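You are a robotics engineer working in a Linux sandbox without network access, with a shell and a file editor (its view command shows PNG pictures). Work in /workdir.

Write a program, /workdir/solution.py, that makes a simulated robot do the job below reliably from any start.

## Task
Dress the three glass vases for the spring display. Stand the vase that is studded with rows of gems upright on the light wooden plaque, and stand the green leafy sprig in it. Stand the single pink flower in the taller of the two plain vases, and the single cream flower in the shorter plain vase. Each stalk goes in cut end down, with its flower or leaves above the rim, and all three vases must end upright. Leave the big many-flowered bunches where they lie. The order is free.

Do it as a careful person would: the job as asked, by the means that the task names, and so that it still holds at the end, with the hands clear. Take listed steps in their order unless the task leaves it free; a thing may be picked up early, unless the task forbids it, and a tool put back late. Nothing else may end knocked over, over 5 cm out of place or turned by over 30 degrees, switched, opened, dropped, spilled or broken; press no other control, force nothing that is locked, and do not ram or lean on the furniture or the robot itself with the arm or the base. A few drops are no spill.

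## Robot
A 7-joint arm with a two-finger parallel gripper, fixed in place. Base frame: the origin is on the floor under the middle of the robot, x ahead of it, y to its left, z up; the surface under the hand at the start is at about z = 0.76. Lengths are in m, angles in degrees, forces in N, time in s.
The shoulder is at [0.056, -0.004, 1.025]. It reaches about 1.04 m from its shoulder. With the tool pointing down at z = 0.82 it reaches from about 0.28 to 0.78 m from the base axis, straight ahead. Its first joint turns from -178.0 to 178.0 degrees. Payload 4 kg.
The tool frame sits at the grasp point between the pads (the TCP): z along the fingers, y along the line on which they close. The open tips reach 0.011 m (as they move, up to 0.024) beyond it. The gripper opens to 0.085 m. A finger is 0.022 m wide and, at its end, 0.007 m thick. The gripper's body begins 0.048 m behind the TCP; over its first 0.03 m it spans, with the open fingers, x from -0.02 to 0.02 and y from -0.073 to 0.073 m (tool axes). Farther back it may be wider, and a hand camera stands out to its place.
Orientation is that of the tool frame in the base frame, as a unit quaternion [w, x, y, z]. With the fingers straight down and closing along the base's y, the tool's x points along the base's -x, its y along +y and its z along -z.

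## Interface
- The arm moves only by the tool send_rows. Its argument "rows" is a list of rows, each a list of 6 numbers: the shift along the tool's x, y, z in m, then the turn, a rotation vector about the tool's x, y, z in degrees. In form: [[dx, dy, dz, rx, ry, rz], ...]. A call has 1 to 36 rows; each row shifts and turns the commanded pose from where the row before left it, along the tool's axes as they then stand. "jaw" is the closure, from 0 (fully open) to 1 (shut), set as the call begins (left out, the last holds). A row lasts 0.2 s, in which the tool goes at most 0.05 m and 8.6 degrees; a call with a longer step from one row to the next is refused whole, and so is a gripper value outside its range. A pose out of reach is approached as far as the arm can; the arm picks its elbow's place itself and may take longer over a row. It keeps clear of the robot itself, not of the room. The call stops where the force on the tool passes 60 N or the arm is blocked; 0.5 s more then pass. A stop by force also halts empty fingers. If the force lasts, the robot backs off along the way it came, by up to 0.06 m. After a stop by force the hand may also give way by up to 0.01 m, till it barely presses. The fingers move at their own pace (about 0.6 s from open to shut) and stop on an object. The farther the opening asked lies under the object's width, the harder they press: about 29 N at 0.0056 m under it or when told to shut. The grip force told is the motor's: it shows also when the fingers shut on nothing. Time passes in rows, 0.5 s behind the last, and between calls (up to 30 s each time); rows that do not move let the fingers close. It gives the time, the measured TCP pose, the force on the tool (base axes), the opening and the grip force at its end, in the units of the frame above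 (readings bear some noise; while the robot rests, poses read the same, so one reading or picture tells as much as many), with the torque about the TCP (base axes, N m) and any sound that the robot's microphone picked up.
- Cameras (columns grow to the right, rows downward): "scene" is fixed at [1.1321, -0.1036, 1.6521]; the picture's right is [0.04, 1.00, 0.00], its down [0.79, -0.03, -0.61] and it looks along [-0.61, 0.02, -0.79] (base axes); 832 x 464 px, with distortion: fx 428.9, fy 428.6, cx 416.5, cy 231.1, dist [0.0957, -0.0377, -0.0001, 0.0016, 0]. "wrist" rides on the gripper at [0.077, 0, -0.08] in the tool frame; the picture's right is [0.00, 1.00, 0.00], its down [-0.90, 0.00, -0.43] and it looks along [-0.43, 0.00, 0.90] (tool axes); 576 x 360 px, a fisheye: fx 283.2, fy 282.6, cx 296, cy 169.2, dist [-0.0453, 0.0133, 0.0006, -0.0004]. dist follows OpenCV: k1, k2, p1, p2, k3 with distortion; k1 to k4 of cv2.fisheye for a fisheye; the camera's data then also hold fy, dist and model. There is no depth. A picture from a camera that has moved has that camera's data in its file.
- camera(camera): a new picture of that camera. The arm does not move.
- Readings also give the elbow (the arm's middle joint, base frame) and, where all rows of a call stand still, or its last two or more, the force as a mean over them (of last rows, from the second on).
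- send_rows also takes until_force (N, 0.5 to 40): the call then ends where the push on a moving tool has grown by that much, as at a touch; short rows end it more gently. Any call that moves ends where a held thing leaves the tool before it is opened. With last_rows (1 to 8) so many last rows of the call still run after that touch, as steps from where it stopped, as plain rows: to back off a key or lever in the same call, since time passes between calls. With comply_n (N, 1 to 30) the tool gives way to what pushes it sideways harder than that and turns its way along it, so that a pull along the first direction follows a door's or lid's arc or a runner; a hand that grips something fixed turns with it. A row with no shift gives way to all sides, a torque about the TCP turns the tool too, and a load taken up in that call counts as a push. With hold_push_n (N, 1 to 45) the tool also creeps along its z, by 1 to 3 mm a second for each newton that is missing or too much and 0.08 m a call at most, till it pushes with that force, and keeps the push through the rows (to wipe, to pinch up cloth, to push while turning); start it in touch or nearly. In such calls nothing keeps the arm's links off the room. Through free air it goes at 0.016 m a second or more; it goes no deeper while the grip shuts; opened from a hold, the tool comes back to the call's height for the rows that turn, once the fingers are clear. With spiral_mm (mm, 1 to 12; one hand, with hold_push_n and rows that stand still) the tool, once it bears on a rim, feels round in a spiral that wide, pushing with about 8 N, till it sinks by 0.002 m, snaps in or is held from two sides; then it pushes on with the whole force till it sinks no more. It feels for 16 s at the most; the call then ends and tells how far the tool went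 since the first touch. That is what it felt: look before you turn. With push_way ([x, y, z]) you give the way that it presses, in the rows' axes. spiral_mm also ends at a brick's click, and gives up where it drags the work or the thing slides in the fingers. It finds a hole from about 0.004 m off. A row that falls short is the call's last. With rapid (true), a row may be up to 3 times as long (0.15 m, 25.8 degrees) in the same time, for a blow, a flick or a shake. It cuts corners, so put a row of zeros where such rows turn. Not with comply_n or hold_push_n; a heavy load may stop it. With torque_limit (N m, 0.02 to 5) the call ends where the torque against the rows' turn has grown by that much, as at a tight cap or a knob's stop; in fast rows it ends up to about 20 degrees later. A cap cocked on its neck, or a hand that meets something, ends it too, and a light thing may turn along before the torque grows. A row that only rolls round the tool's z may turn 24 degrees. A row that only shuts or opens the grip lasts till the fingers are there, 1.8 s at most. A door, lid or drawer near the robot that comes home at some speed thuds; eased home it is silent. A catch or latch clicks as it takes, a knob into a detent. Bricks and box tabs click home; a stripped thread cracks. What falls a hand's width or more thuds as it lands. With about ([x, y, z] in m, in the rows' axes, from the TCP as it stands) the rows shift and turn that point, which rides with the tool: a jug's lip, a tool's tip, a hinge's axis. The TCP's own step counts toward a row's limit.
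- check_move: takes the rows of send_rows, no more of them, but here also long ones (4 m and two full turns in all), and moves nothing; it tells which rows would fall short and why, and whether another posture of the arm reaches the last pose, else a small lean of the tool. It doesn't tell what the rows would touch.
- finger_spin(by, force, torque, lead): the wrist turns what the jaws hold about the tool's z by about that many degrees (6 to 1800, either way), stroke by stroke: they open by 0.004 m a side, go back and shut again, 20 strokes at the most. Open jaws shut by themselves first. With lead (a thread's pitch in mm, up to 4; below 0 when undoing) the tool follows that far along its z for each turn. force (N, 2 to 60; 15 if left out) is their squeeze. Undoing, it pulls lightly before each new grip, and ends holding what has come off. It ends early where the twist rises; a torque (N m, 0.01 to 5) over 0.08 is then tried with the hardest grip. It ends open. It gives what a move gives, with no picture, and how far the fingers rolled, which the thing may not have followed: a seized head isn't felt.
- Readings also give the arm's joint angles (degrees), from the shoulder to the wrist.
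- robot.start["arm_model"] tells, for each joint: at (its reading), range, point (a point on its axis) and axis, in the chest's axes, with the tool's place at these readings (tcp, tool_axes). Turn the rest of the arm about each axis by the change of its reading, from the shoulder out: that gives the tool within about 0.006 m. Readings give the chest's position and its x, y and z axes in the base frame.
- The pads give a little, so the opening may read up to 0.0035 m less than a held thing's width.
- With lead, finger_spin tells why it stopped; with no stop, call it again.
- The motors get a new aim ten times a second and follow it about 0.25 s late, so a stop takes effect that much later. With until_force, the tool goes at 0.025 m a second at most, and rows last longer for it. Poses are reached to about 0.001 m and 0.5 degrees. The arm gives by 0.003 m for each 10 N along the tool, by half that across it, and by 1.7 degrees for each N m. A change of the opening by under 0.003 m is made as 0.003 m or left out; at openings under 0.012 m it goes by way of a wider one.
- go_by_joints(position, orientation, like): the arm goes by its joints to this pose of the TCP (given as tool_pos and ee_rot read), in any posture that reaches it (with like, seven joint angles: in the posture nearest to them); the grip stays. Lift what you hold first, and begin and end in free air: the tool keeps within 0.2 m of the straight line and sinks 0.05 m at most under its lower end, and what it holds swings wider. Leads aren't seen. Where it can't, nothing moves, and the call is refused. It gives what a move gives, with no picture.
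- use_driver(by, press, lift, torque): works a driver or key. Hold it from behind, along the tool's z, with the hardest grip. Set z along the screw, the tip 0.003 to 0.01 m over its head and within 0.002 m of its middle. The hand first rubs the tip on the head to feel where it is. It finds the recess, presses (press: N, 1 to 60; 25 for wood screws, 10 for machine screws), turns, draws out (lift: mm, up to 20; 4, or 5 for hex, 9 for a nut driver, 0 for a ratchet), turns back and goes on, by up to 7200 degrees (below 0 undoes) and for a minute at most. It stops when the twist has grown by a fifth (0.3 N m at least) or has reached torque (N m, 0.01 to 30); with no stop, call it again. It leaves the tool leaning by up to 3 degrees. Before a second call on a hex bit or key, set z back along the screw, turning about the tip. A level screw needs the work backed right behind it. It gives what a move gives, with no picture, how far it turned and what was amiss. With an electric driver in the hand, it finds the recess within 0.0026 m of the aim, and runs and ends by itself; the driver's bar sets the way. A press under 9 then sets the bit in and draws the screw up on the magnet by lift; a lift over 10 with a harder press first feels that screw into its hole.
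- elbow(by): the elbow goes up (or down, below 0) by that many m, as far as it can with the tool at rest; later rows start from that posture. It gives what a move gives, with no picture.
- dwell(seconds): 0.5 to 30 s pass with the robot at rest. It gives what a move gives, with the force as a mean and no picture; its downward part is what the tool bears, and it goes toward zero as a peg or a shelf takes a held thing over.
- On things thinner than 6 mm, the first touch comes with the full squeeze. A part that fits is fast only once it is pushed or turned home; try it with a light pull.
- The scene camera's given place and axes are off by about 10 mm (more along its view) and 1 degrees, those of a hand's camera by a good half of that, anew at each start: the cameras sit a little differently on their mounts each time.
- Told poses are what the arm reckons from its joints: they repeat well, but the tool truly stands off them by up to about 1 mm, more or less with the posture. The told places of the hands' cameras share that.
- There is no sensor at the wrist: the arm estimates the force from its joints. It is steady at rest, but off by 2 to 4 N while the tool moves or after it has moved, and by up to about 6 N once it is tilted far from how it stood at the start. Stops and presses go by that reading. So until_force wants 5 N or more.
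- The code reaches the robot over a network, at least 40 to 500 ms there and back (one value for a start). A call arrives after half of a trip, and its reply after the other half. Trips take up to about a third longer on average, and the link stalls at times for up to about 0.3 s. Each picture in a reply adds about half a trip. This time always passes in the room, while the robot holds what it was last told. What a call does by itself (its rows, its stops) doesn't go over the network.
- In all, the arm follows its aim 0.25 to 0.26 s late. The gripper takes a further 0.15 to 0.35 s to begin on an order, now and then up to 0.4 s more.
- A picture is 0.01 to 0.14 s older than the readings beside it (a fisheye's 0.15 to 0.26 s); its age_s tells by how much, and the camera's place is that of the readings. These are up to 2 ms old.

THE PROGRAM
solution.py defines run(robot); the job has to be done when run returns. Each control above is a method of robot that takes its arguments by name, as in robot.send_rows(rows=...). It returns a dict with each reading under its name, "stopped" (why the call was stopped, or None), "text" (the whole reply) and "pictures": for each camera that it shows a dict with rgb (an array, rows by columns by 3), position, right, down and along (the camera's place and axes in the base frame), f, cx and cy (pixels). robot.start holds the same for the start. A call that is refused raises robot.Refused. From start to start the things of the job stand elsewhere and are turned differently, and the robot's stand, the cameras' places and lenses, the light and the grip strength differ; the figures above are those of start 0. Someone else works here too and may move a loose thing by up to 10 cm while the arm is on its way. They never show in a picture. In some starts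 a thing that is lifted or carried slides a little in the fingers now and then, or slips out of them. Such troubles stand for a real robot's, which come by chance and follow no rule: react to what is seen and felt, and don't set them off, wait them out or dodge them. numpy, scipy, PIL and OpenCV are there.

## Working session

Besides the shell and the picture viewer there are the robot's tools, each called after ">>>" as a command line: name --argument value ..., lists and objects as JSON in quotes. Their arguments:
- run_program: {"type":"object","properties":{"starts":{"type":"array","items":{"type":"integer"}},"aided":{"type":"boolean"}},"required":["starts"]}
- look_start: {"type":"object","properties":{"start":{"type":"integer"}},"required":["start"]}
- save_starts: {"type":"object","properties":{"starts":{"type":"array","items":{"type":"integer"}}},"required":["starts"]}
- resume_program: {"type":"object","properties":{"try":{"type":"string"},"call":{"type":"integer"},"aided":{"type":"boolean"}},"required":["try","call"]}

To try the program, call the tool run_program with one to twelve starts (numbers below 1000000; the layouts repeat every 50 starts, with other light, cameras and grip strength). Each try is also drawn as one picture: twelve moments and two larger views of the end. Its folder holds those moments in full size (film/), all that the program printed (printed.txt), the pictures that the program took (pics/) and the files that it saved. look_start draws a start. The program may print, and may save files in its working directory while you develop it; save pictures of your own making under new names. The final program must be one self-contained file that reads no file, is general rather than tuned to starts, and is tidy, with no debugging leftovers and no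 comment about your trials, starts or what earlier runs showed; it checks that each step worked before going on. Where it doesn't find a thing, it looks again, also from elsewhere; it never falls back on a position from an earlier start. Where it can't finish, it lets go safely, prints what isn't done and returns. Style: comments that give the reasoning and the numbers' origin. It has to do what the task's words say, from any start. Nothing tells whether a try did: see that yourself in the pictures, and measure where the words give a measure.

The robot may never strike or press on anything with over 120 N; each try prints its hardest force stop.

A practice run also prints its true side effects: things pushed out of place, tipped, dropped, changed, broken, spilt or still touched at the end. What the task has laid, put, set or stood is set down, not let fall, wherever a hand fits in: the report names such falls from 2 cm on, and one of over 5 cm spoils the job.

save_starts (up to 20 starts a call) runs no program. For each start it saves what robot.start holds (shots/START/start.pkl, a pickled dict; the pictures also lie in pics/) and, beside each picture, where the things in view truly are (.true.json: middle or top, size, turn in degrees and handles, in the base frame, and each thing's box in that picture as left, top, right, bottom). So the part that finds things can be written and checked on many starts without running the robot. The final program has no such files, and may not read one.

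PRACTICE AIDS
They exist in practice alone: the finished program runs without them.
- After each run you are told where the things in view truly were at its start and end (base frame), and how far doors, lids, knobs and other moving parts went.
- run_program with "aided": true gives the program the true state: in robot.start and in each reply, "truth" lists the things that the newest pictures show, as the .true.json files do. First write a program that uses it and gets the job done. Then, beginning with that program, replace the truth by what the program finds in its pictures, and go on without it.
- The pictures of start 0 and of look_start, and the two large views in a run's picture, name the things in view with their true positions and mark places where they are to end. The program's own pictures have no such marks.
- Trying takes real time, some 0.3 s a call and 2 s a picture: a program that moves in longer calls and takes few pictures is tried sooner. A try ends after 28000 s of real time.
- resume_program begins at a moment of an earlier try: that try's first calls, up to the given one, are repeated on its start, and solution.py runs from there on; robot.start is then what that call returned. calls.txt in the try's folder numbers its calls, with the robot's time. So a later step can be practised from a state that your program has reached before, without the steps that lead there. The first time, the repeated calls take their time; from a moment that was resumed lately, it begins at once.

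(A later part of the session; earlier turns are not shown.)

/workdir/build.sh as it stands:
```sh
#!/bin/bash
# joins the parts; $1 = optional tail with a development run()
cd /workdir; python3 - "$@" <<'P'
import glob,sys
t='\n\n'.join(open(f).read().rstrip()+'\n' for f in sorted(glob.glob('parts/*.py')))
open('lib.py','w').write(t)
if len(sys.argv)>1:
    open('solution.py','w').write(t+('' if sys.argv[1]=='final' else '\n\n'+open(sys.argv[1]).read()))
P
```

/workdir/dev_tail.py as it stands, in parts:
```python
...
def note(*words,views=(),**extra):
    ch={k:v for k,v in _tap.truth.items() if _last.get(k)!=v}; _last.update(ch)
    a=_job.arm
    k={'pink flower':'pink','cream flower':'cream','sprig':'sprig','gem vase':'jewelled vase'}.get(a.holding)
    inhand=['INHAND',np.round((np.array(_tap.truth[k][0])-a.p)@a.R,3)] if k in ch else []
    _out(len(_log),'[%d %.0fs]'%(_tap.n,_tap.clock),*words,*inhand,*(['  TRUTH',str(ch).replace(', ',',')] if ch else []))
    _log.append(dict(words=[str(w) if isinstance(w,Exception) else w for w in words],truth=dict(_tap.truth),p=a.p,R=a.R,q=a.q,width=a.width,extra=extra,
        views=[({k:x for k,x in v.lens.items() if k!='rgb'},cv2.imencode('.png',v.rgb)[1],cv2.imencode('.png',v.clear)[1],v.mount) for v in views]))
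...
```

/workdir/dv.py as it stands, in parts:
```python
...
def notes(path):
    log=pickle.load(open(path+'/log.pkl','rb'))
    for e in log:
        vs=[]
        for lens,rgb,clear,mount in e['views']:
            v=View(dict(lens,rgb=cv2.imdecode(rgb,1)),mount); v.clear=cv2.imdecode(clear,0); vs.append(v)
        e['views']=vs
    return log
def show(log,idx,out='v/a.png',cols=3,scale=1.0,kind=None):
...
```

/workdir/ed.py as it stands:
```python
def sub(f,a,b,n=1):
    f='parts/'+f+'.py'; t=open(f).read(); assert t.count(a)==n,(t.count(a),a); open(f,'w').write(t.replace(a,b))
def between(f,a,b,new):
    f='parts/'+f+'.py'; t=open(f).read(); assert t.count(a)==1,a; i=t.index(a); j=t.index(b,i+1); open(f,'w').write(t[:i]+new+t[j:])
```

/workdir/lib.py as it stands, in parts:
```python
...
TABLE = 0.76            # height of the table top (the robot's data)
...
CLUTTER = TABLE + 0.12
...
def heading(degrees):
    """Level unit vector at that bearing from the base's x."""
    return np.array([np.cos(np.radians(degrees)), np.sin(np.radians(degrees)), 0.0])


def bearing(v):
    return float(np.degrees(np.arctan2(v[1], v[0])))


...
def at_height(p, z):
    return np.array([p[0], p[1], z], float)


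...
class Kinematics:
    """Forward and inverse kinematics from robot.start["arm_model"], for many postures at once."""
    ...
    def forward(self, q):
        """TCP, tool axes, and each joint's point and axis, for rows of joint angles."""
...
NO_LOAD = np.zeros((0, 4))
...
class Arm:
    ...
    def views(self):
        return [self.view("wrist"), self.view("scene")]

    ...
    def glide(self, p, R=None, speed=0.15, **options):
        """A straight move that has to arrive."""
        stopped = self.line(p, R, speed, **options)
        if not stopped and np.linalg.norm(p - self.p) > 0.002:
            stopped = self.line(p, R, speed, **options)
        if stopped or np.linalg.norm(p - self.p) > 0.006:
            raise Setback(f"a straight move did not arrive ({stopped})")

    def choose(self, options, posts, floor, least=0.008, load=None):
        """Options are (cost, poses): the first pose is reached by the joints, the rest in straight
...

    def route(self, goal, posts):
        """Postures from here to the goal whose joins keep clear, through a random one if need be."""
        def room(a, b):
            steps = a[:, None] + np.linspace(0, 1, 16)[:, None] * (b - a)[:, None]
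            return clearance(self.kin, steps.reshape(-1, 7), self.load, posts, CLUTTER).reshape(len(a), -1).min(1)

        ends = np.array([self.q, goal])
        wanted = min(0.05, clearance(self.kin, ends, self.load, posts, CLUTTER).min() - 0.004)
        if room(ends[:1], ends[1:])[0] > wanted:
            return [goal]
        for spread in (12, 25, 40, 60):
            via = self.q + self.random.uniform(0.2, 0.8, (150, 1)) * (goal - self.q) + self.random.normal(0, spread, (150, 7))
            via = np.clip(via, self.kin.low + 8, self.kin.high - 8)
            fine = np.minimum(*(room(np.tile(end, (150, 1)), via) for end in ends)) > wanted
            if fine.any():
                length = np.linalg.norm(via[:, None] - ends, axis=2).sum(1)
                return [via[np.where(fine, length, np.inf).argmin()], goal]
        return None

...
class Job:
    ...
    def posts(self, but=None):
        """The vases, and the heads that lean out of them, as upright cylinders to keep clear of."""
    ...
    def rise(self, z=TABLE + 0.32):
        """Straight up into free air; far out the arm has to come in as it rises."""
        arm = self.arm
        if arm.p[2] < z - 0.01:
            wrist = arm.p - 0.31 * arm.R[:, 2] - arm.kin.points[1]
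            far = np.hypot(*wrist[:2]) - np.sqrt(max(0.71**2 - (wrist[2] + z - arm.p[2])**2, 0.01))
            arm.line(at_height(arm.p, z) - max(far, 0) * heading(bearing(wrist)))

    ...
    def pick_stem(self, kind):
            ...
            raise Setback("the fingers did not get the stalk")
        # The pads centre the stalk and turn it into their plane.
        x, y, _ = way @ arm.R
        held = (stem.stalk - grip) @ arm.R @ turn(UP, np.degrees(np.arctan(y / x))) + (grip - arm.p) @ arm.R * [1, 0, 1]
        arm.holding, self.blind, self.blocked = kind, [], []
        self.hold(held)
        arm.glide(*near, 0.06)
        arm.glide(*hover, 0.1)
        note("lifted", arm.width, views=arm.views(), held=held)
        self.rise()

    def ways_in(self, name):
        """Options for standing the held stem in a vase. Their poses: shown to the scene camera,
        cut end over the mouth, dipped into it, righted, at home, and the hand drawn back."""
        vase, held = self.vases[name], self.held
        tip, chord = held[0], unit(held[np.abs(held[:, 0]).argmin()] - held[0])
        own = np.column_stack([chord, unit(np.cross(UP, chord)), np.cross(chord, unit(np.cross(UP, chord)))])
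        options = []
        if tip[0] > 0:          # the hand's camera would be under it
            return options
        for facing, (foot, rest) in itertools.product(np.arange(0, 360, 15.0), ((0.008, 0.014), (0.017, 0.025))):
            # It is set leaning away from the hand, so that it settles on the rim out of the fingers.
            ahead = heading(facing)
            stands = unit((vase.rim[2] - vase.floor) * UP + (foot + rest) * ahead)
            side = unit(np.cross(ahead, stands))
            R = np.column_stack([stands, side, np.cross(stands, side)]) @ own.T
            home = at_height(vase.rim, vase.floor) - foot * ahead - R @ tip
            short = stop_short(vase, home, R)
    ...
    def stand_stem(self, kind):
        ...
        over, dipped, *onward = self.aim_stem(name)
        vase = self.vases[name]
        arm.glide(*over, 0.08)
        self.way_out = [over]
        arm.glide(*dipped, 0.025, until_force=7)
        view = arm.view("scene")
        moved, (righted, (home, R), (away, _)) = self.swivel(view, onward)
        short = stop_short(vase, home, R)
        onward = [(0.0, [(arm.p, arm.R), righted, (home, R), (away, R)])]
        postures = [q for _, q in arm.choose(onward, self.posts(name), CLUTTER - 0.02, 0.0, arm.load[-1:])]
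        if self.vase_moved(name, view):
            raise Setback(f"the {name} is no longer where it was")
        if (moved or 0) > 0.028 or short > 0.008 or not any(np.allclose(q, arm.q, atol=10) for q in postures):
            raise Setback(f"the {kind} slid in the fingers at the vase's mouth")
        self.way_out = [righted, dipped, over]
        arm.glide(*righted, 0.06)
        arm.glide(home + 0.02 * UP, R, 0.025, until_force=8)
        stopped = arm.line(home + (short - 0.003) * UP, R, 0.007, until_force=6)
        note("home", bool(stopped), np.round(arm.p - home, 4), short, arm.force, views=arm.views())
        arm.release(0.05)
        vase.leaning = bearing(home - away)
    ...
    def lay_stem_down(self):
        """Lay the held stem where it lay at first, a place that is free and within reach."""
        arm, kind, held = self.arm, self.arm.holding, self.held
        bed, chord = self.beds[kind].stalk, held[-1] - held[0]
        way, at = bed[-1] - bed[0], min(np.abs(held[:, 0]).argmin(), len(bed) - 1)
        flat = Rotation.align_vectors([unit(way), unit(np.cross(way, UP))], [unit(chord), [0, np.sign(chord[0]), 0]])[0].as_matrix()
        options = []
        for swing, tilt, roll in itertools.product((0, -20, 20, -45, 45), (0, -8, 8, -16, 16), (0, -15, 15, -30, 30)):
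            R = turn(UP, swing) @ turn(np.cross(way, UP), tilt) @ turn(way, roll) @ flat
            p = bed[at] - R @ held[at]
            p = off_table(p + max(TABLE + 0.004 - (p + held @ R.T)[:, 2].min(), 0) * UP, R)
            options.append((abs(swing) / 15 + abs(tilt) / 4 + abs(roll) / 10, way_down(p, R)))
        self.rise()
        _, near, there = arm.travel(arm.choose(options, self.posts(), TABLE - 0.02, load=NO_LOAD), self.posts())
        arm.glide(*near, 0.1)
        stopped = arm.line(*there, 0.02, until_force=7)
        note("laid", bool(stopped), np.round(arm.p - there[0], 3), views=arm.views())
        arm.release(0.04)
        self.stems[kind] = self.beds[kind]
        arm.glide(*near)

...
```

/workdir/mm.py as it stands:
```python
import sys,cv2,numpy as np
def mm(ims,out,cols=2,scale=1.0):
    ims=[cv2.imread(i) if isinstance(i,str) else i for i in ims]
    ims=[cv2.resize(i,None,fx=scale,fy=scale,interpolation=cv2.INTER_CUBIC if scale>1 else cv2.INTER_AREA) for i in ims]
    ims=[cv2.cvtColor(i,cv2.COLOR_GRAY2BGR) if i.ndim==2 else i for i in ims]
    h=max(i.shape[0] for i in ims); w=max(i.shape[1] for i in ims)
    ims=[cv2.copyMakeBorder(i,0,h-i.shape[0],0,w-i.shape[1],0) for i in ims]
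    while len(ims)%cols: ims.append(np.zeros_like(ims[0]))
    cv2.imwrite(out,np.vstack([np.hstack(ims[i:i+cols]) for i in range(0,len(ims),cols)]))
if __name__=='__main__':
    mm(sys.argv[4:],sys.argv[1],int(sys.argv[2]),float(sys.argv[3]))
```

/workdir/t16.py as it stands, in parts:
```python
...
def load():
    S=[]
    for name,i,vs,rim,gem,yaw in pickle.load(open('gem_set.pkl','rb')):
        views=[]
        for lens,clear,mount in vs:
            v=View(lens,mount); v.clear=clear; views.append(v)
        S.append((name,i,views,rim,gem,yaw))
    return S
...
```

```bash
cd /workdir && python3 - <<'E'
from ed import *
J='60_job'
sub(J,"TABLE - 0.02, load=NO_LOAD), self.posts())","TABLE - 0.02, load=arm.load * [1, 1, 1, 0.3]), self.posts())")
E
cat dev_tail.py > dev_force.py; cat >> dev_force.py <<'E'
_grips=Job.grips; _done=set()
def _g(self,stem,places,sides):
    kind=[k for k,s in self.stems.items() if s is stem][0]
    if kind in _done or kind=='cream flower': return _grips(self,stem,places,sides)
    if len(places)==1: return []
    _done.add(kind)
    return _grips(self,stem,places[3:],[180] if kind=='sprig' else sides)
Job.grips=_g
_vm=Job.vase_moved
def _v(self,name,view):
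    r=_vm(self,name,view)
    if name=='short vase' and name not in _done: _done.add(name); return True
    return r
Job.vase_moved=_v
E
./build.sh dev_force.py
```

```text
(no output)
```

>>> run_program --starts '[3,19,30]' --aided true

```text
start 3: the program ran to its end; ended at 1781 s after 1012 calls; force stops 0; side effects: green sprig on the floor; picture: runs/014_start3/film.png
truly, at the start (base frame, m): jewelled vase middle [0.382, 0.07, 0.852], turned 150.0 degrees; wooden plaque middle [0.355, -0.132, 0.767], turned -120.0 degrees; magnolia stem middle [0.483, 0.293, 0.781], turned 88.0 degrees; short vase top [0.766, 0.229, 0.777], turned 153.0 degrees; magnolia stem middle [0.505, -0.353, 0.787], turned -163.0 degrees; tall vase top [0.815, -0.128, 0.777], turned -29.0 degrees; green sprig middle [0.386, -0.603, 0.781], turned 80.0 degrees; table tripod middle [0.614, -0.166, 0.827], turned 8.0 degrees; tripod leg middle [0.571, -0.109, 0.786], turned to -0.0 degrees (shut 0.0, open 62.0); tripod leg middle [0.587, -0.232, 0.786], turned to -0.0 degrees (shut 0.0, open 62.0); tripod leg middle [0.686, -0.156, 0.786], turned to -0.0 degrees (shut 0.0, open 62.0); tall vase middle [0.815, -0.128, 0.873], turned -29.0 degrees
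truly, at the end (base frame, m): jewelled vase middle [0.358, -0.133, 0.866], turned 153.0 degrees; wooden plaque middle [0.355, -0.132, 0.767], turned -120.0 degrees; magnolia stem middle [0.793, 0.221, 0.929], turned 41.0 degrees; short vase top [0.766, 0.229, 0.777], turned 153.0 degrees; magnolia stem middle [0.833, -0.131, 0.933], turned 116.0 degrees; tall vase top [0.815, -0.128, 0.777], turned -29.0 degrees; green sprig middle [-0.508, -0.583, 0.004], turned -100.0 degrees; gem vase top [0.357, -0.13, 0.79], turned 153.0 degrees; table tripod middle [0.614, -0.166, 0.827], turned 8.0 degrees; tripod leg middle [0.686, -0.156, 0.786], turned to -0.0 degrees (shut 0.0, open 62.0); tall vase middle [0.815, -0.128, 0.873], turned -29.0 degrees; tripod leg middle [0.587, -0.232, 0.786], turned to -0.0 degrees (shut 0.0, open 62.0); tripod leg middle [0.571, -0.109, 0.786], turned to -0.0 degrees (shut 0.0, open 62.0); poster board middle [0.886, -0.053, 0.76], turned -90.0 degrees; rhinestone pack middle [0.717, -0.48, 0.762], turned -101.0 degrees; narrow marbled block middle [0.963, -0.165, 0.771], turned -88.0 degrees
truly, parts that move: tripod leg turns from 0 (shut) to 62 (open) degrees: -0 at the start, -0 to -0 on the way, -0 at the end; tripod leg turns from 0 (shut) to 62 (open) degrees: -0 at the start, -0 to -0 on the way, -0 at the end; tripod leg turns from 0 (shut) to 62 (open) degrees: -0 at the start, -0 to -0 on the way, -0 at the end; loaded glue stick slides from 0 (shut) to 95 (open) mm: 0 at the start, 0 to 0 on the way, 0 at the end; tripod leg turns from 0 (shut) to 62 (open) degrees: -0 at the start, -0 to -0 on the way, -0 at the end; glue gun trigger turns from 0 (shut) to 20 (open) degrees: -0 at the start, -0 to -0 on the way, -0 at the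 end; outlet switch turns from -12 (shut) to 12 (open) degrees: 12 at the start, 12 to 12 on the way, 12 at the end; wire stand turns from 0 (shut) to 100 (open) degrees: -0 at the start, -0 to -0 on the way, -0 at the end
Not done: the sprig does not stand in the gem vase.

start 19: the program ran to its end; ended at 619 s after 393 calls; force stops 0; side effects: none; picture: runs/014_start19/film.png
truly, at the start (base frame, m): jewelled vase middle [0.396, 0.388, 0.852], turned -171.0 degrees; wooden plaque middle [0.571, 0.193, 0.767], turned 7.0 degrees; magnolia stem middle [0.24, 0.513, 0.781], turned 133.0 degrees; short vase top [0.612, 0.467, 0.777], turned -68.0 degrees; magnolia stem middle [0.713, 0.073, 0.787], turned -118.0 degrees; green sprig middle [0.615, -0.12, 0.781], turned -45.0 degrees; gem vase top [0.394, 0.39, 0.776], turned -171.0 degrees; polishing cloth middle [0.243, 0.715, 0.761], its own corners [[0.1, 0.708, 0.761], [0.245, 0.574, 0.761], [0.38, 0.719, 0.761], [0.235, 0.853, 0.761]], 100% lying open
truly, at the end (base frame, m): jewelled vase middle [0.572, 0.192, 0.866], turned -169.0 degrees; wooden plaque middle [0.571, 0.193, 0.767], turned 7.0 degrees; magnolia stem middle [0.624, 0.493, 0.929], turned 108.0 degrees; magnolia stem middle [0.504, 0.735, 0.933], turned -140.0 degrees; green sprig middle [0.598, 0.209, 0.951], turned -92.0 degrees; gem vase top [0.569, 0.193, 0.79], turned -169.0 degrees; medium vase middle [0.612, 0.467, 0.856], turned -68.0 degrees; tall vase middle [0.505, 0.717, 0.873], turned 40.0 degrees; tripod leg middle [0.586, 0.292, 0.786], turned to -0.0 degrees (shut 0.0, open 62.0); table tripod middle [0.658, 0.282, 0.827], turned 53.0 degrees; tripod leg middle [0.701, 0.339, 0.786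], turned to -0.0 degrees (shut 0.0, open 62.0); polishing cloth middle [0.243, 0.715, 0.761], its own corners [[0.1, 0.708, 0.761], [0.245, 0.574, 0.761], [0.38, 0.719, 0.761], [0.235, 0.853, 0.761]], 100% lying open; drip dish middle [0.654, 0.767, 0.771], turned -49.0 degrees; loaded glue stick middle [0.773, 0.823, 0.967], slid to 0.0 (shut 0.0, open 0.095); wire stand middle [0.664, 0.781, 0.777], turned to -0.0 degrees (shut 0.0, open 100.0); poster board middle [0.77, 0.554, 0.76], turned -45.0 degrees
truly, parts that move: tripod leg turns from 0 (shut) to 62 (open) degrees: -0 at the start, -0 to -0 on the way, -0 at the end; tripod leg turns from 0 (shut) to 62 (open) degrees: -0 at the start, -0 to -0 on the way, -0 at the end; tripod leg turns from 0 (shut) to 62 (open) degrees: -0 at the start, -0 to -0 on the way, -0 at the end; tripod leg turns from 0 (shut) to 62 (open) degrees: -0 at the start, -0 to -0 on the way, -0 at the end; outlet switch turns from -12 (shut) to 12 (open) degrees: 12 at the start, 12 to 12 on the way, 12 at the end; loaded glue stick slides from 0 (shut) to 95 (open) mm: 0 at the start, 0 to 0 on the way, 0 at the end; wire stand turns from 0 (shut) to 100 (open) degrees: -0 at the start, -0 to -0 on the way, -0 at the end

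start 30: the program ran to its end; ended at 706 s after 375 calls; force stops 0; side effects: none; picture: runs/014_start30/film.png
truly, at the start (base frame, m): jewelled vase middle [0.449, -0.011, 0.852], turned 101.0 degrees; wooden plaque middle [0.483, -0.218, 0.767], turned 109.0 degrees; magnolia stem middle [0.483, 0.193, 0.781], turned 88.0 degrees; magnolia stem middle [0.505, -0.453, 0.787], turned -163.0 degrees; tall vase top [0.892, -0.119, 0.777], turned 15.0 degrees; green sprig middle [0.3, -0.52, 0.781], turned -90.0 degrees; gem vase top [0.451, -0.009, 0.776], turned 101.0 degrees; tripod leg middle [0.571, -0.209, 0.786], turned to -0.0 degrees (shut 0.0, open 62.0); table tripod middle [0.614, -0.266, 0.827], turned 8.0 degrees; tripod leg middle [0.686, -0.256, 0.786], turned to -0.0 degrees (shut 0.0, open 62.0); tripod leg middle [0.587, -0.332, 0.786], turned to -0.0 degrees (shut 0.0, open 62.0); medium vase middle [0.756, 0.112, 0.856], turned -90.0 degrees
truly, at the end (base frame, m): jewelled vase middle [0.486, -0.219, 0.866], turned 108.0 degrees; wooden plaque middle [0.483, -0.218, 0.767], turned 109.0 degrees; magnolia stem middle [0.772, 0.089, 0.929], turned -8.0 degrees; magnolia stem middle [0.906, -0.118, 0.934], turned -177.0 degrees; green sprig middle [0.493, -0.181, 0.947], turned -141.0 degrees; table tripod middle [0.614, -0.266, 0.827], turned 8.0 degrees; tripod leg middle [0.686, -0.256, 0.786], turned to -0.0 degrees (shut 0.0, open 62.0); tripod leg middle [0.587, -0.332, 0.786], turned to -0.0 degrees (shut 0.0, open 62.0); tripod leg middle [0.571, -0.209, 0.786], turned to -0.0 degrees (shut 0.0, open 62.0); tall vase middle [0.892, -0.119, 0.873], turned 15.0 degrees
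truly, parts that move: tripod leg turns from 0 (shut) to 62 (open) degrees: -0 at the start, -0 to -0 on the way, -0 at the end; tripod leg turns from 0 (shut) to 62 (open) degrees: -0 at the start, -0 to -0 on the way, -0 at the end; tripod leg turns from 0 (shut) to 62 (open) degrees: -0 at the start, -0 to -0 on the way, -0 at the end; tripod leg turns from 0 (shut) to 62 (open) degrees: -0 at the start, -0 to -0 on the way, -0 at the end; loaded glue stick slides from 0 (shut) to 95 (open) mm: 0 at the start, 0 to 0 on the way, 0 at the end; wire stand turns from 0 (shut) to 100 (open) degrees: -0 at the start, -0 to -0 on the way, -0 at the end; glue gun trigger turns from 0 (shut) to 20 (open) degrees: -0 at the start, -0 to -0 on the way, -0 at the end; outlet switch turns from -12 (shut) to 12 (open) degrees: 12 at the start, 12 to 12 on the way, 12 at the end
```

```bash
cd /workdir && python3 sumr.py 014 | cut -c1-260; grep -n -i "sprig" runs/014_start3/notes.txt | cut -c1-260 | head -40
```

```text
014_start3 gem [-0.004, 0.009, 0.282] swivel min 0.69 moves [-12, -11] rim min 0.87 home [(1, 3), (0, 0)] refused 0
     24 [130 242s] SETBACK no way into the tall vase with this grip   
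     51 [224 397s] SETBACK the short vase is no longer where it was   
     77 [312 539s] SETBACK no way into the gem vase with this grip   
     call 343 send_rows stopped: stopped in row 6: the held thing left the tool; the commanded pose is now the measured one ['heard: thud']
     86 [344 587s] SETBACK the sprig slipped out of the fingers   
     call 345 send_rows stopped: None ['heard: thud']
     91 [385 660s] searched sprig []
     92 [386 660s] SETBACK the sprig was not found
     97 [431 741s] searched sprig []
     98 [432 741s] SETBACK the sprig was not found
     103 [475 818s] searched sprig []
     104 [476 818s] SETBACK the sprig was not found
     109 [518 894s] searched sprig []
     110 [519 894s] SETBACK the sprig was not found
     115 [563 975s] searched sprig []
     116 [564 975s] SETBACK the sprig was not found
     121 [607 1053s] searched sprig []
     122 [608 1053s] SETBACK the sprig was not found
     134 [674 1174s] searched sprig []
     135 [675 1174s] SETBACK the sprig was not found
     140 [720 1257s] searched sprig []
     141 [721 1257s] SETBACK the sprig was not found
     146 [764 1337s] searched sprig []
     147 [765 1337s] SETBACK the sprig was not found
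     152 [807 1414s] searched sprig []
     153 [808 1414s] SETBACK the sprig was not found
     158 [852 1494s] searched sprig []
     159 [853 1494s] SETBACK the sprig was not found
     164 [896 1572s] searched sprig []
     165 [897 1572s] SETBACK the sprig was not found
     170 [939 1650s] searched sprig []
     171 [940 1650s] SETBACK the sprig was not found
     176 [985 1731s] searched sprig []
     177 [986 1731s] SETBACK the sprig was not found
     Not done: the sprig does not stand in the gem vase.
014_start19 gem [0.004, 0.012, 0.008, 0.135] swivel min 0.64 moves [] rim min 0.9 home [(0, 1), (0, -2), (0, -2)] refused 1
     26 [137 228s] SETBACK no way into the tall vase with this grip   
     51 [229 365s] SETBACK the short vase is no longer where it was   
     75 [314 494s] SETBACK no way into the gem vase with this grip   
014_start30 gem [-0.013, 0.0, 0.23] swivel min 0.73 moves [-10, -10, -12] rim min 0.9 home [(0, 0), (1, 1), (1, 2)] refused 0
     24 [129 260s] SETBACK no way into the tall vase with this grip   
     51 [222 431s] SETBACK the short vase is no longer where it was   
     72 [289 546s] SETBACK the sprig is no longer where it was
     MOVED 71    shows sprig [ 0.079 -0.023  0.   ]
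1:0 [28 54s] found [887, 710] [ 0.357 -0.132  0.774] 0.89 [(True, 0.21, 0.16, 0.0), (False, 0.276, 0.15, -0.04), (False, 0.276, 0.14, 0.01)]   TRUTH {'jewelled vase': ([0.382,0.07,0.852],150.0,0),'wooden plaque': ([0.355,-0.132,0.767],-120.0,0),'cream': ([0.48
72:71 [290 504s] located sprig [([[0.449, -0.446, 0.761], [0.396, -0.649, 0.769]], 0.21, 0.2, 0.0)]
75:74 [299 522s] gripped 0.0061 [ 0.8 -1.4 -0.6] [-58.  61.  -3.  55.   3.  64. 130.] [ 0.0003 -0.0001  0.021 ] [-1.    0.   -0.03]   TRUTH {'sprig': ([0.387,-0.603,0.781],80.0,0)}
76:75 [303 525s] lifted 0.0061 INHAND [-0.067 -0.016  0.003]   TRUTH {'sprig': ([0.387,-0.603,0.912],80.0,0)}
77:76 [309 535s] laid False [-0.     0.     0.001] INHAND [-0.067 -0.016  0.001]   TRUTH {'sprig': ([0.388,-0.603,0.785],80.0,2)}
78:77 [312 539s] SETBACK no way into the gem vase with this grip   TRUTH {'sprig': ([0.389,-0.603,0.781],80.0,0)}
82:81 [329 568s] located sprig [([[0.452, -0.446, 0.762], [0.399, -0.649, 0.769]], 0.21, 0.2, 0.0)]
85:84 [338 580s] gripped 0.0061 [ 1.7 -0.9  1.4] [-58.  69.   7.  37.  -4.  71. -40.] [-0.0002 -0.      0.0183] [ 1.   -0.    0.04]   TRUTH {'sprig': ([0.39,-0.603,0.781],80.0,0)}
86:85 [342 584s] lifted 0.0056 INHAND [-0.023  0.017  0.002]   TRUTH {'sprig': ([0.383,-0.591,0.911],80.0,1)}
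88:86 [344 587s] SETBACK the sprig slipped out of the fingers   TRUTH {'sprig': ([0.133,-0.359,0.578],-18.0,100)}
90:87 [353 604s] plaque [ 0.355 -0.133  0.774] 0.75   TRUTH {'sprig': ([-0.508,-0.583,0.004],-100.0,168)}
93:90 [360 615s] located sprig []
94:91 [385 660s] searched sprig []
95:92 [386 660s] SETBACK the sprig was not found
99:96 [403 692s] located sprig []
100:97 [431 741s] searched sprig []
101:98 [432 741s] SETBACK the sprig was not found
105:102 [448 770s] located sprig []
106:103 [475 818s] searched sprig []
107:104 [476 818s] SETBACK the sprig was not found
111:108 [493 849s] located sprig []
112:109 [518 894s] searched sprig []
113:110 [519 894s] SETBACK the sprig was not found
117:114 [536 927s] located sprig []
118:115 [563 975s] searched sprig []
119:116 [564 975s] SETBACK the sprig was not found
123:120 [580 1004s] located sprig []
124:121 [607 1053s] searched sprig []
125:122 [608 1053s] SETBACK the sprig was not found
136:133 [649 1129s] located sprig []
137:134 [674 1174s] searched sprig []
138:135 [675 1174s] SETBACK the sprig was not found
142:139 [692 1208s] located sprig []
143:140 [720 1257s] searched sprig []
144:141 [721 1257s] SETBACK the sprig was not found
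148:145 [737 1287s] located sprig []
149:146 [764 1337s] searched sprig []
150:147 [765 1337s] SETBACK the sprig was not found
154:151 [782 1369s] located sprig []
155:152 [807 1414s] searched sprig []
```

```bash
cd /workdir && sed -n 336,348p runs/014_start3/calls.txt | cut -c1-300; sed -n 85,89p runs/014_start3/notes.txt | cut -c1-300; python3 -c "
from dv import *
log=notes('runs/014_start3')
for i in (84,85,86): print(log[i]['p'],log[i]['q'],log[i]['width'])
show(log,[84,85,86],'v/a.png',2)"; grep -h -B3 "slipped" runs/01[0-3]*/notes.txt | grep -E "slipped|call" | cut -c1-200
```

```text
336 579.9 s send_rows
337 580.1 s camera
338 580.4 s camera
339 582.1 s send_rows
340 583.8 s send_rows
341 584.0 s camera
342 584.3 s camera
343 586.6 s send_rows
344 586.8 s camera
345 589.0 s send_rows
346 592.6 s go_by_joints
347 596.0 s go_by_joints
348 596.2 s camera
84 [338 580s] gripped 0.0061 [ 1.7 -0.9  1.4] [-58.  69.   7.  37.  -4.  71. -40.] [-0.0002 -0.      0.0183] [ 1.   -0.    0.04]   TRUTH {'sprig': ([0.39,-0.603,0.781],80.0,0)}
85 [342 584s] lifted 0.0056 INHAND [-0.023  0.017  0.002]   TRUTH {'sprig': ([0.383,-0.591,0.911],80.0,1)}
   call 343 send_rows stopped: stopped in row 6: the held thing left the tool; the commanded pose is now the measured one ['heard: thud']
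86 [344 587s] SETBACK the sprig slipped out of the fingers   TRUTH {'sprig': ([0.133,-0.359,0.578],-18.0,100)}
   call 345 send_rows stopped: None ['heard: thud']
[ 0.4029 -0.6285  0.7861] [-58.2  68.7   7.4  36.6  -4.2  71.2 -39.5] 0.0061
[ 0.3953 -0.6169  0.9152] [-58.1  60.4   8.2  31.3  -3.9  84.4 -39.3] 0.0056
[ 0.3625 -0.559   1.0815] [-57.9  47.1   8.9  28.5  -3.4 100.4 -38.5] 0.0
40 [209 426s] SETBACK the pink flower slipped out of the fingers   TRUTH {'pink': ([0.505,-0.402,0.959],-5.0,98)}
101 [403 729s] SETBACK the pink flower slipped out of the fingers   TRUTH {'pink': ([0.784,0.177,1.187],-132.0,33)}
50 [216 376s] SETBACK the sprig slipped out of the fingers   TRUTH {'sprig': ([0.588,-0.093,0.782],-42.0,1)}
   call 248 go_by_joints stopped: the held thing left the tool; the commanded pose is now the measured one ['heard: thud']
63 [249 446s] SETBACK the sprig slipped out of the fingers   TRUTH {'sprig': ([0.794,0.037,0.764],-60.0,168)}
   call 246 send_rows stopped: stopped in row 4: the held thing left the tool; the commanded pose is now the measured one []
59 [247 406s] SETBACK the sprig slipped out of the fingers   TRUTH {'sprig': ([0.348,-0.364,0.781],-86.0,0)}
   call 256 send_rows stopped: stopped in row 6: the held thing left the tool; the commanded pose is now the measured one ['heard: thud']
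62 [257 465s] SETBACK the sprig slipped out of the fingers   TRUTH {'sprig': ([0.396,-0.556,0.764],-52.0,168)}
   call 222 send_rows stopped: stopped in row 4: the held thing left the tool; the commanded pose is now the measured one []
53 [223 388s] SETBACK the sprig slipped out of the fingers   TRUTH {'sprig': ([0.653,-0.087,0.781],-43.0,0)}
   call 251 send_rows stopped: stopped in row 5: the held thing left the tool; the commanded pose is now the measured one []
61 [252 493s] SETBACK the sprig slipped out of the fingers   TRUTH {'sprig': ([0.654,-0.055,0.781],-36.0,0)}
   call 224 go_by_joints stopped: the held thing left the tool; the commanded pose is now the measured one ['heard: thud']
54 [225 410s] SETBACK the sprig slipped out of the fingers   TRUTH {'sprig': ([0.343,-0.44,0.764],98.0,168)}
   call 257 send_rows stopped: stopped in row 4: the held thing left the tool; the commanded pose is now the measured one []
63 [258 458s] SETBACK the sprig slipped out of the fingers   TRUTH {'sprig': ([0.343,-0.434,0.764],98.0,168)}
```

View /workdir/v/a.png

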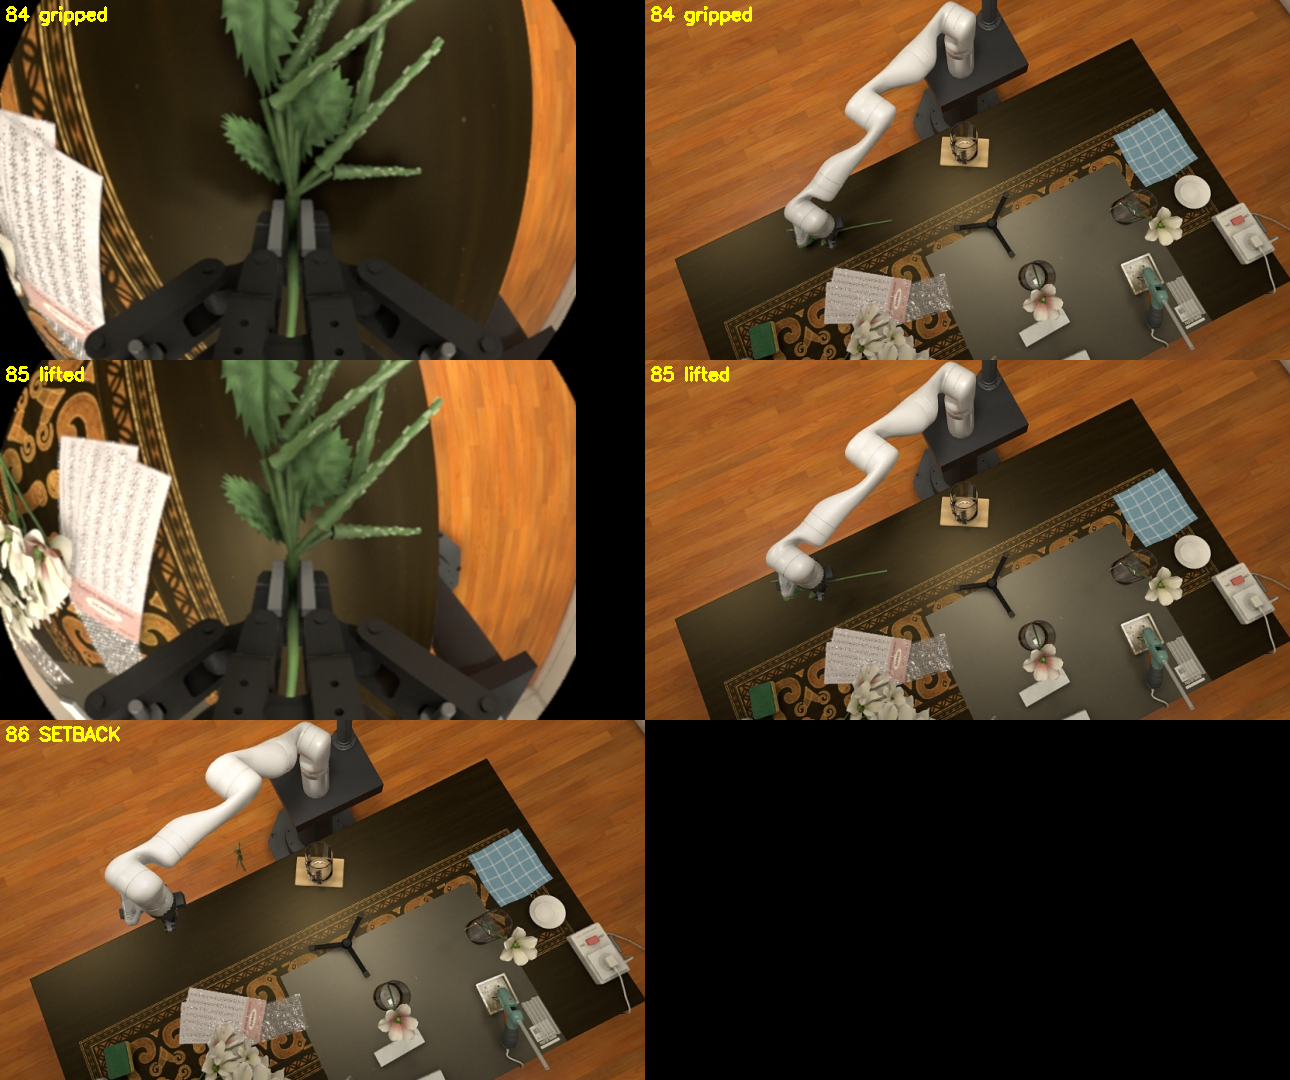

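```bash
cd /workdir && cat > t23.py <<'E'
import pickle,glob,numpy as np,re
for path in sorted(glob.glob('runs/01*')):
    log=pickle.load(open(path+'/log.pkl','rb')); row=[]
    for i,e in enumerate(log):
        if e['words'][0]=='gripped':
            kind=[x for x in log[:i] if x['words'][0]=='located'][-1]['words'][1]
            if kind!='sprig': continue
            ws=[];end=''
            for x in log[i+1:]:
                if x['words'][0] in('lifted','swivel','home','laid'): ws.append(round(x['width']*1000,1))
                if x['words'][0]=='SETBACK' and 'slipped' in x['words'][1]: end='SLIP z=%.2f lean=%.0f'%(x['p'][2],np.degrees(np.arccos(-x['R'][2,2]))); break
                if x['words'][0] in('home','laid','gripped'): break
            row.append('z%.1f l%.0f w%.1f %s %s'%(e['words'][4][2]*1000,np.degrees(np.arcsin(e['R'][2,0])),e['width']*1000,ws,end))
    print(path[5:],' | '.join(row))
E
python3 t23.py
```

```text
010_start10 z16.4 l0 w5.9 [5.6, 5.6, 5.6, 5.6] 
010_start12 z16.1 l-0 w6.0 [5.6, 5.6, 5.6, 5.6] 
010_start14 z18.3 l0 w6.1 [6.1, 6.1, 6.1, 6.1] 
010_start16 z17.6 l0 w5.9 [5.9, 5.9, 5.9, 5.9] 
010_start21 z22.8 l-10 w5.9 [5.9, 5.6, 5.6, 5.6, 5.6] 
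010_start33 z19.1 l-0 w5.5 [5.5, 5.5, 5.5, 5.5, 5.5] 
010_start4 z14.9 l-0 w5.6 [5.6, 5.6, 5.6, 5.6, 5.6] 
010_start9 z15.6 l0 w6.1 [] SLIP z=0.83 lean=0 | z18.1 l0 w6.1 [5.5, 5.5, 5.5, 5.5] 
011_start14 z17.4 l-0 w5.5 [5.5, 5.5, 5.5, 5.5, 5.5] 
011_start2 z19.2 l-0 w6.0 [6.0, 6.0, 6.0, 6.0] 
011_start33 z16.0 l0 w5.5 [5.5, 5.5, 5.5, 5.5, 5.5] 
011_start4 z16.2 l-0 w5.6 [5.6, 5.6, 5.6, 5.6, 5.6] 
011_start6 z16.8 l-0 w6.1 [6.1, 6.1, 6.1, 6.1, 6.1, 6.1, 6.1] 
011_start7 z15.7 l0 w6.1 [5.8, 5.8, 5.8, 5.8] 
012_start11 z21.9 l-15 w6.0 [6.0, 6.0, 6.0, 6.0] 
012_start13 z18.0 l-0 w5.9 [5.9] SLIP z=1.10 lean=17 | z15.2 l-15 w5.9 [5.9, 5.9, 5.9, 5.9] 
012_start15 z19.1 l0 w6.1 [5.6, 5.6, 5.6, 5.6] 
012_start17 z17.6 l0 w6.0 [6.0, 6.0, 6.0, 6.0] 
012_start18 z17.8 l-0 w6.1 [5.5, 5.5, 5.5, 5.5, 5.5] 
012_start2 z16.5 l-0 w6.0 [5.6, 5.6, 5.6, 5.6] 
013_start19 z18.4 l0 w6.0 [6.0, 6.0, 6.0, 6.0, 6.0] 
013_start20 z16.4 l-0 w6.1 [5.8, 5.8, 5.1, 5.1, 5.1, 5.1] 
013_start22 z13.6 l-0 w6.0 [5.5, 5.5, 5.5, 5.5] 
013_start23 z18.5 l0 w6.0 [6.0, 6.0, 6.0, 6.0] 
013_start25 z16.4 l0 w5.7 [] SLIP z=0.83 lean=0 | z17.7 l-0 w6.1 [5.7, 5.7, 5.7, 5.7] 
013_start26 z16.4 l-0 w6.0 [6.0, 6.0, 6.0, 6.0] 
013_start27 z18.4 l-0 w5.9 [5.5] SLIP z=1.08 lean=0 | z14.7 l0 w5.5 [5.5, 5.5, 5.5, 5.5, 5.5] 
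013_start28 z19.0 l-0 w5.9 [] SLIP z=0.83 lean=0 | z15.9 l-0 w5.9 [5.6, 5.6, 5.6, 5.6, 5.6] 
013_start29 z18.0 l0 w6.1 [] SLIP z=0.92 lean=0 | z17.3 l0 w6.1 [5.5, 5.5, 5.5, 5.5] 
013_start3 z19.9 l5 w6.1 [6.1] SLIP z=0.99 lean=19 | z14.4 l0 w5.6 [] SLIP z=0.83 lean=0 | z13.5 l-0 w5.6 [5.6, 5.6, 5.6, 5.6, 5.6, 5.1]  | z15.8 l0 w6.1 [5.6, 5.6, 5.6, 5.6, 5.6, 5.6]  | z10.3 l-0 w5.6 [5.6, 5.6, 5.6, 5.6, 5.6, 5.6]  | z20.5 l0 w6.1 [6.1, 6.1, 5.6, 5.6, 6.1, 5.6]  | z11.5 l0 w9.9 [9.9, 9.9, 9.9, 9.9, 9.9, 9.9, 9.9, 9.9, 9.9, 9.9, 9.9, 9.9, 9.9, 9.9, 9.9, 9.9, 9.9, 9.9, 9.9, 9.9] 
014_start19 z18.2 l0 w6.0 [6.0, 6.0]  | z19.3 l-0 w6.0 [5.6, 5.6, 5.6, 5.6] 
014_start3 z21.0 l0 w6.1 [6.1, 5.6]  | z18.3 l5 w6.1 [5.6] SLIP z=1.08 lean=5
014_start30 z16.8 l0 w6.1 [5.5, 5.5, 5.5, 5.5] 
```

```bash
cd /workdir && cat > t24.py <<'E'
import pickle,glob,numpy as np,re
np.set_printoptions(precision=1,suppress=True,linewidth=200)
K={'pink flower':'pink','cream flower':'cream','sprig':'sprig'}
for path in sorted(glob.glob('runs/01[1-4]*')):
    if '013_start3' in path or '013_start19' in path: continue
    log=pickle.load(open(path+'/log.pkl','rb')); out=[]
    for i,e in enumerate(log):
        if e['words'][0]=='gripped':
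            kind=[x for x in log[:i] if x['words'][0]=='located'][-1]['words'][1]; k=K[kind]
            prev=(np.array(e['truth'][k][0])-e['p'])@e['R']; pw=e['width']; pt=e['truth'][k]
            for x in log[i+1:]:
                if x['words'][0] in('home','laid','gripped','SETBACK'): break
                if x['words'][0] in('lifted','swivel') and x['truth'][k]!=pt:
                    now=(np.array(x['truth'][k][0])-x['p'])@x['R']
                    if np.linalg.norm(now-prev)>0.0035: out.append('%s %s %s g=%s w%.1f>%.1f'%(k,x['words'][0],1000*(now-prev),-x['R'][2],pw*1000,x['width']*1000))
                    prev=now; pw=x['width']; pt=x['truth'][k]
    if out: print(path[5:],' | '.join(out))
E
python3 t24.py
```

```text
011_start14 pink swivel [ -2.8   0.8 -17.9] g=[-0.9 -0.3  0.2] w2.9>2.5 | cream swivel [-2.2  0.2 -7.3] g=[-0.9 -0.3  0.2] w4.0>3.6
011_start2 cream swivel [ -1.6  -0.8 -16.9] g=[-0.9  0.4  0.2] w4.0>3.6
011_start33 pink lifted [-0.4 -0.  -6.4] g=[-0.  0.  1.] w2.9>2.9 | cream swivel [-2.9 -0.2 -7.4] g=[-1.   0.   0.3] w4.1>3.5 | sprig swivel [ 0.5  2.4 -3.1] g=[-0.9  0.3  0.2] w5.5>5.5
011_start4 cream swivel [-0.6  0.9 -5.2] g=[-0.9  0.   0.4] w4.0>3.6 | sprig swivel [-0.5  1.  -5.9] g=[-1.  -0.1  0.2] w5.6>5.6 | sprig swivel [-1.3  0.6 -4. ] g=[-1.  -0.1  0.2] w5.6>5.6
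012_start11 cream swivel [ -2.6   0.4 -19.6] g=[-0.9  0.4  0.2] w4.1>3.6 | cream swivel [-0.3 -0.1 -7.4] g=[-0.9  0.4  0.2] w3.6>3.6
012_start13 cream swivel [-0.5  0.9 -4.4] g=[-0.9 -0.3  0.3] w4.0>4.0
012_start18 cream swivel [-0.6 -0.8 -7.3] g=[-0.8  0.6  0.2] w4.1>4.1 | pink swivel [ -0.1  -1.1 -22.4] g=[-0.8 -0.6  0.2] w2.9>2.3
012_start2 pink lifted [ 0.2  0.5 -3.6] g=[-0.  0.  1.] w2.7>2.7 | pink swivel [ -0.7  -0.7 -10. ] g=[-0.9  0.3  0.2] w2.7>2.4
013_start20 cream swivel [ -1.8  -0.2 -12.1] g=[-0.8 -0.6  0.2] w3.5>3.5 | sprig swivel [  0.9   1.1 -15.1] g=[-0.9 -0.4  0.1] w5.8>5.8 | sprig swivel [-1.1  0.7 -3.4] g=[-0.7 -0.7  0.1] w5.8>5.1
013_start27 pink swivel [ -1.4   0.1 -20.3] g=[-0.9  0.3  0.2] w2.7>2.3 | sprig swivel [-1.2  1.1 -4.9] g=[-1.   0.1  0.3] w5.5>5.5
013_start28 cream swivel [ -1.3  -0.4 -13.7] g=[-0.9  0.4  0.2] w4.0>3.6 | pink swivel [-0.5 -0.4 -7.4] g=[-0.9  0.3  0.1] w2.6>2.6
013_start29 cream swivel [-1.1  0.4 -8.7] g=[-0.7 -0.6  0.3] w4.0>4.0
014_start3 pink swivel [-0.8  1.  -6.8] g=[-0.8 -0.6  0.2] w3.2>3.2 | cream swivel [-1.   0.3 -4.5] g=[-0.9 -0.3  0.2] w4.0>3.5
014_start30 pink swivel [-0.6  1.5 -5.2] g=[-0.9  0.3  0.2] w2.9>2.9 | cream swivel [-3.   1.2 -5.7] g=[-0.9  0.4  0.2] w4.1>3.5 | sprig swivel [-0.4 -0.  -4.6] g=[-0.9 -0.4  0.3] w5.5>5.5
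```

```bash
cd /workdir && cat > t25.py <<'E'
from dv import *
import re
for path in sorted(glob.glob('runs/01[2-4]*')):
    hops,start=pickle.load(open(path+'/hops.pkl','rb')); kin=Kinematics(start)
    log=pickle.load(open(path+'/log.pkl','rb')); lens=[l for l,*_ in log[0]['views'] if l.get('model')!='fisheye'][0]
    o,d=np.array(lens['position']),np.array(lens['along']); aim=o+d*(TABLE-o[2])/d[2]; n=heading(bearing(aim))
    seq=[];last=None
    for k,q0,like,q1,dt,h in hops:
        if h!='sprig' or q1 is None: last=None; continue
        if last is None or k!=last+1: seq.append([])
        if not seq[-1]: seq[-1].append(q0)
        seq[-1].append(q1); last=k
    if seq:
        P=kin.forward(np.array(seq[0]))[0]
        print(path[5:],'aim',np.round(aim[:2],2),'in',np.round(P@n,2),'h',np.round(P[:,2]-TABLE,2))
E
python3 t25.py; python3 - <<'E'
import json,glob
for s in (0,3,13,19,25,27,28):
    try:
        t=json.load(open(glob.glob('/workdir/shots/%d/pics/*scene.true.json'%s)[0])); t=t if isinstance(t,list) else t.get('things',t)
        print(s,[(x['name'],x.get('centre'),x.get('yaw')) for x in t if 'poster' in x['name'] or 'table' ==x['name'] or 'sprig' in x['name']])
    except Exception as e: print(s,e)
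E
```

```text
012_start11 aim [ 0.53 -0.17] in [0.47 0.45 0.42] h [0.32 0.36 0.42]
012_start13 aim [0.39 0.3 ] in [0.49 0.55] h [0.32 0.34]
012_start15 aim [ 0.47 -0.11] in [0.38 0.46 0.35] h [0.32 0.42 0.41]
0 [('green sprig', [0.3, -0.42, 0.781], -90.0)]
3 [('green sprig', [0.386, -0.603, 0.781], 80.0)]
13 [('green sprig', [0.58, -0.014, 0.781], -45.0)]
19 [('green sprig', [0.615, -0.12, 0.781], -45.0)]
25 [('green sprig', [0.3, -0.42, 0.781], -90.0)]
27 [('green sprig', [0.3, -0.47, 0.781], -90.0)]
28 [('green sprig', [0.651, -0.085, 0.781], -45.0)]Traceback (most recent call last):
  File "/workdir/t25.py", line 5, in <module>
    log=pickle.load(open(path+'/log.pkl','rb')); lens=[l for l,*_ in log[0]['views'] if l.get('model')!='fisheye'][0]
                                                      ~~~~~~~~~~~~~~~~~~~~~~~~~~~~~~~~~~~~~~~~~~~~~~~~~~~~~~~~~~~~^^^
IndexError: list index out of range
```

```bash
cd /workdir && sed -i "s/for l,\*_ in log\[0\]\['views'\]/for e in log for l,*_ in e['views']/" t25.py && python3 t25.py
```

```text
012_start11 aim [ 0.53 -0.17] in [0.47 0.45 0.42] h [0.32 0.36 0.42]
012_start13 aim [0.39 0.3 ] in [0.49 0.55] h [0.32 0.34]
012_start15 aim [ 0.47 -0.11] in [0.38 0.46 0.35] h [0.32 0.42 0.41]
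012_start17 aim [0.36 0.24] in [0.41 0.51 0.36] h [0.32 0.4  0.42]
012_start18 aim [0.45 0.25] in [0.46 0.45 0.39 0.4 ] h [0.32 0.33 0.4  0.41]
012_start2 aim [0.36 0.25] in [0.4  0.54 0.62] h [0.32 0.41 0.39]
013_start19 aim [0.48 0.31] in [0.43 0.54 0.62 0.68] h [0.32 0.36 0.47 0.39]
013_start20 aim [0.39 0.31] in [0.38 0.45 0.56 0.66 0.64 0.47] h [0.32 0.32 0.38 0.42 0.43 0.42]
013_start22 aim [ 0.4  -0.17] in [0.45 0.52 0.47 0.39] h [0.32 0.31 0.42 0.42]
013_start23 aim [0.5  0.26] in [0.51 0.48 0.44 0.39] h [0.32 0.42 0.42 0.42]
013_start25 aim [ 0.44 -0.03] in [0.35 0.54 0.58] h [0.32 0.42 0.39]
013_start26 aim [0.45 0.24] in [0.46 0.37 0.35] h [0.32 0.44 0.42]
013_start27 aim [ 0.43 -0.09] in [0.49 0.45 0.46 0.5 ] h [0.32 0.39 0.4  0.43]
013_start28 aim [0.5  0.26] in [0.51 0.56 0.67] h [0.32 0.47 0.41]
013_start29 aim [0.39 0.25] in [0.5  0.53 0.51] h [0.32 0.41 0.43]
013_start3 aim [ 0.46 -0.14] in [0.51 0.55] h [0.32 0.24]
014_start19 aim [0.48 0.31] in [0.44 0.44] h [0.32 0.15]
014_start3 aim [ 0.46 -0.14] in [0.53 0.56] h [0.32 0.16]
014_start30 aim [ 0.5  -0.11] in [0.47 0.54 0.51 0.47] h [0.32 0.41 0.39 0.41]
```

```bash
cd /workdir && python3 - <<'E'
from ed import *
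J='60_job'
sub(J,'''        note("lifted", arm.width, views=arm.views(), held=held)
        self.rise()

''','''        note("lifted", arm.width, views=arm.views(), held=held)
        self.carry_inward()

    def carry_inward(self):
        """Take the stem in from the table's edge, toward the plain vases, and no higher than it takes
        to clear the clutter: a stem that falls from high up bounces far."""
        arm = self.arm
        inward = bearing((self.vases["tall vase"].rim + self.vases["short vase"].rim) / 2 - arm.p)
        options = []
        for far, swing in itertools.product((0.2, 0.13, 0.06), (0, -20, 20)):
            end = at_height(arm.p + far * heading(inward + swing), CLUTTER + 0.1)
            options.append(((0.2 - far) * 20 + abs(swing) / 40, [(p, arm.R) for p in np.linspace(arm.p, end, 4)]))
        poses = arm.from_here(arm.choose(options, self.posts(), TABLE, 0.04))
        if poses:
            arm.glide(*poses[-1])
        self.rise(CLUTTER + 0.1)
        note("carried", np.round(arm.p, 2))

''')
sub(J,'''        onward = [(0.0, [(arm.p, arm.R), righted, (home, R), (away, R)])]
        postures = [q for _, q in arm.choose(onward, self.posts(name), CLUTTER - 0.02, 0.0, arm.load[-1:])]
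''','''        onward = [(0.0, [(arm.p, arm.R), righted, (home, R), (away, R)])]
        clear = arm.from_here(arm.choose(onward, self.posts(name), CLUTTER - 0.02, 0.0, arm.load[-1:]))
''')
sub(J,"or not any(np.allclose(q, arm.q, atol=10) for q in postures):","or not clear:")
sub('50_arm','''    def route(self''','''    def from_here(self, choices):
        """The poses of the first of choose()'s results that begins in the present posture, or None."""
        return next((poses for poses, q in choices if np.allclose(q, self.q, atol=10)), None)

    def route(self''')
E
./build.sh dev_tail.py
```

```text
(no output)
```

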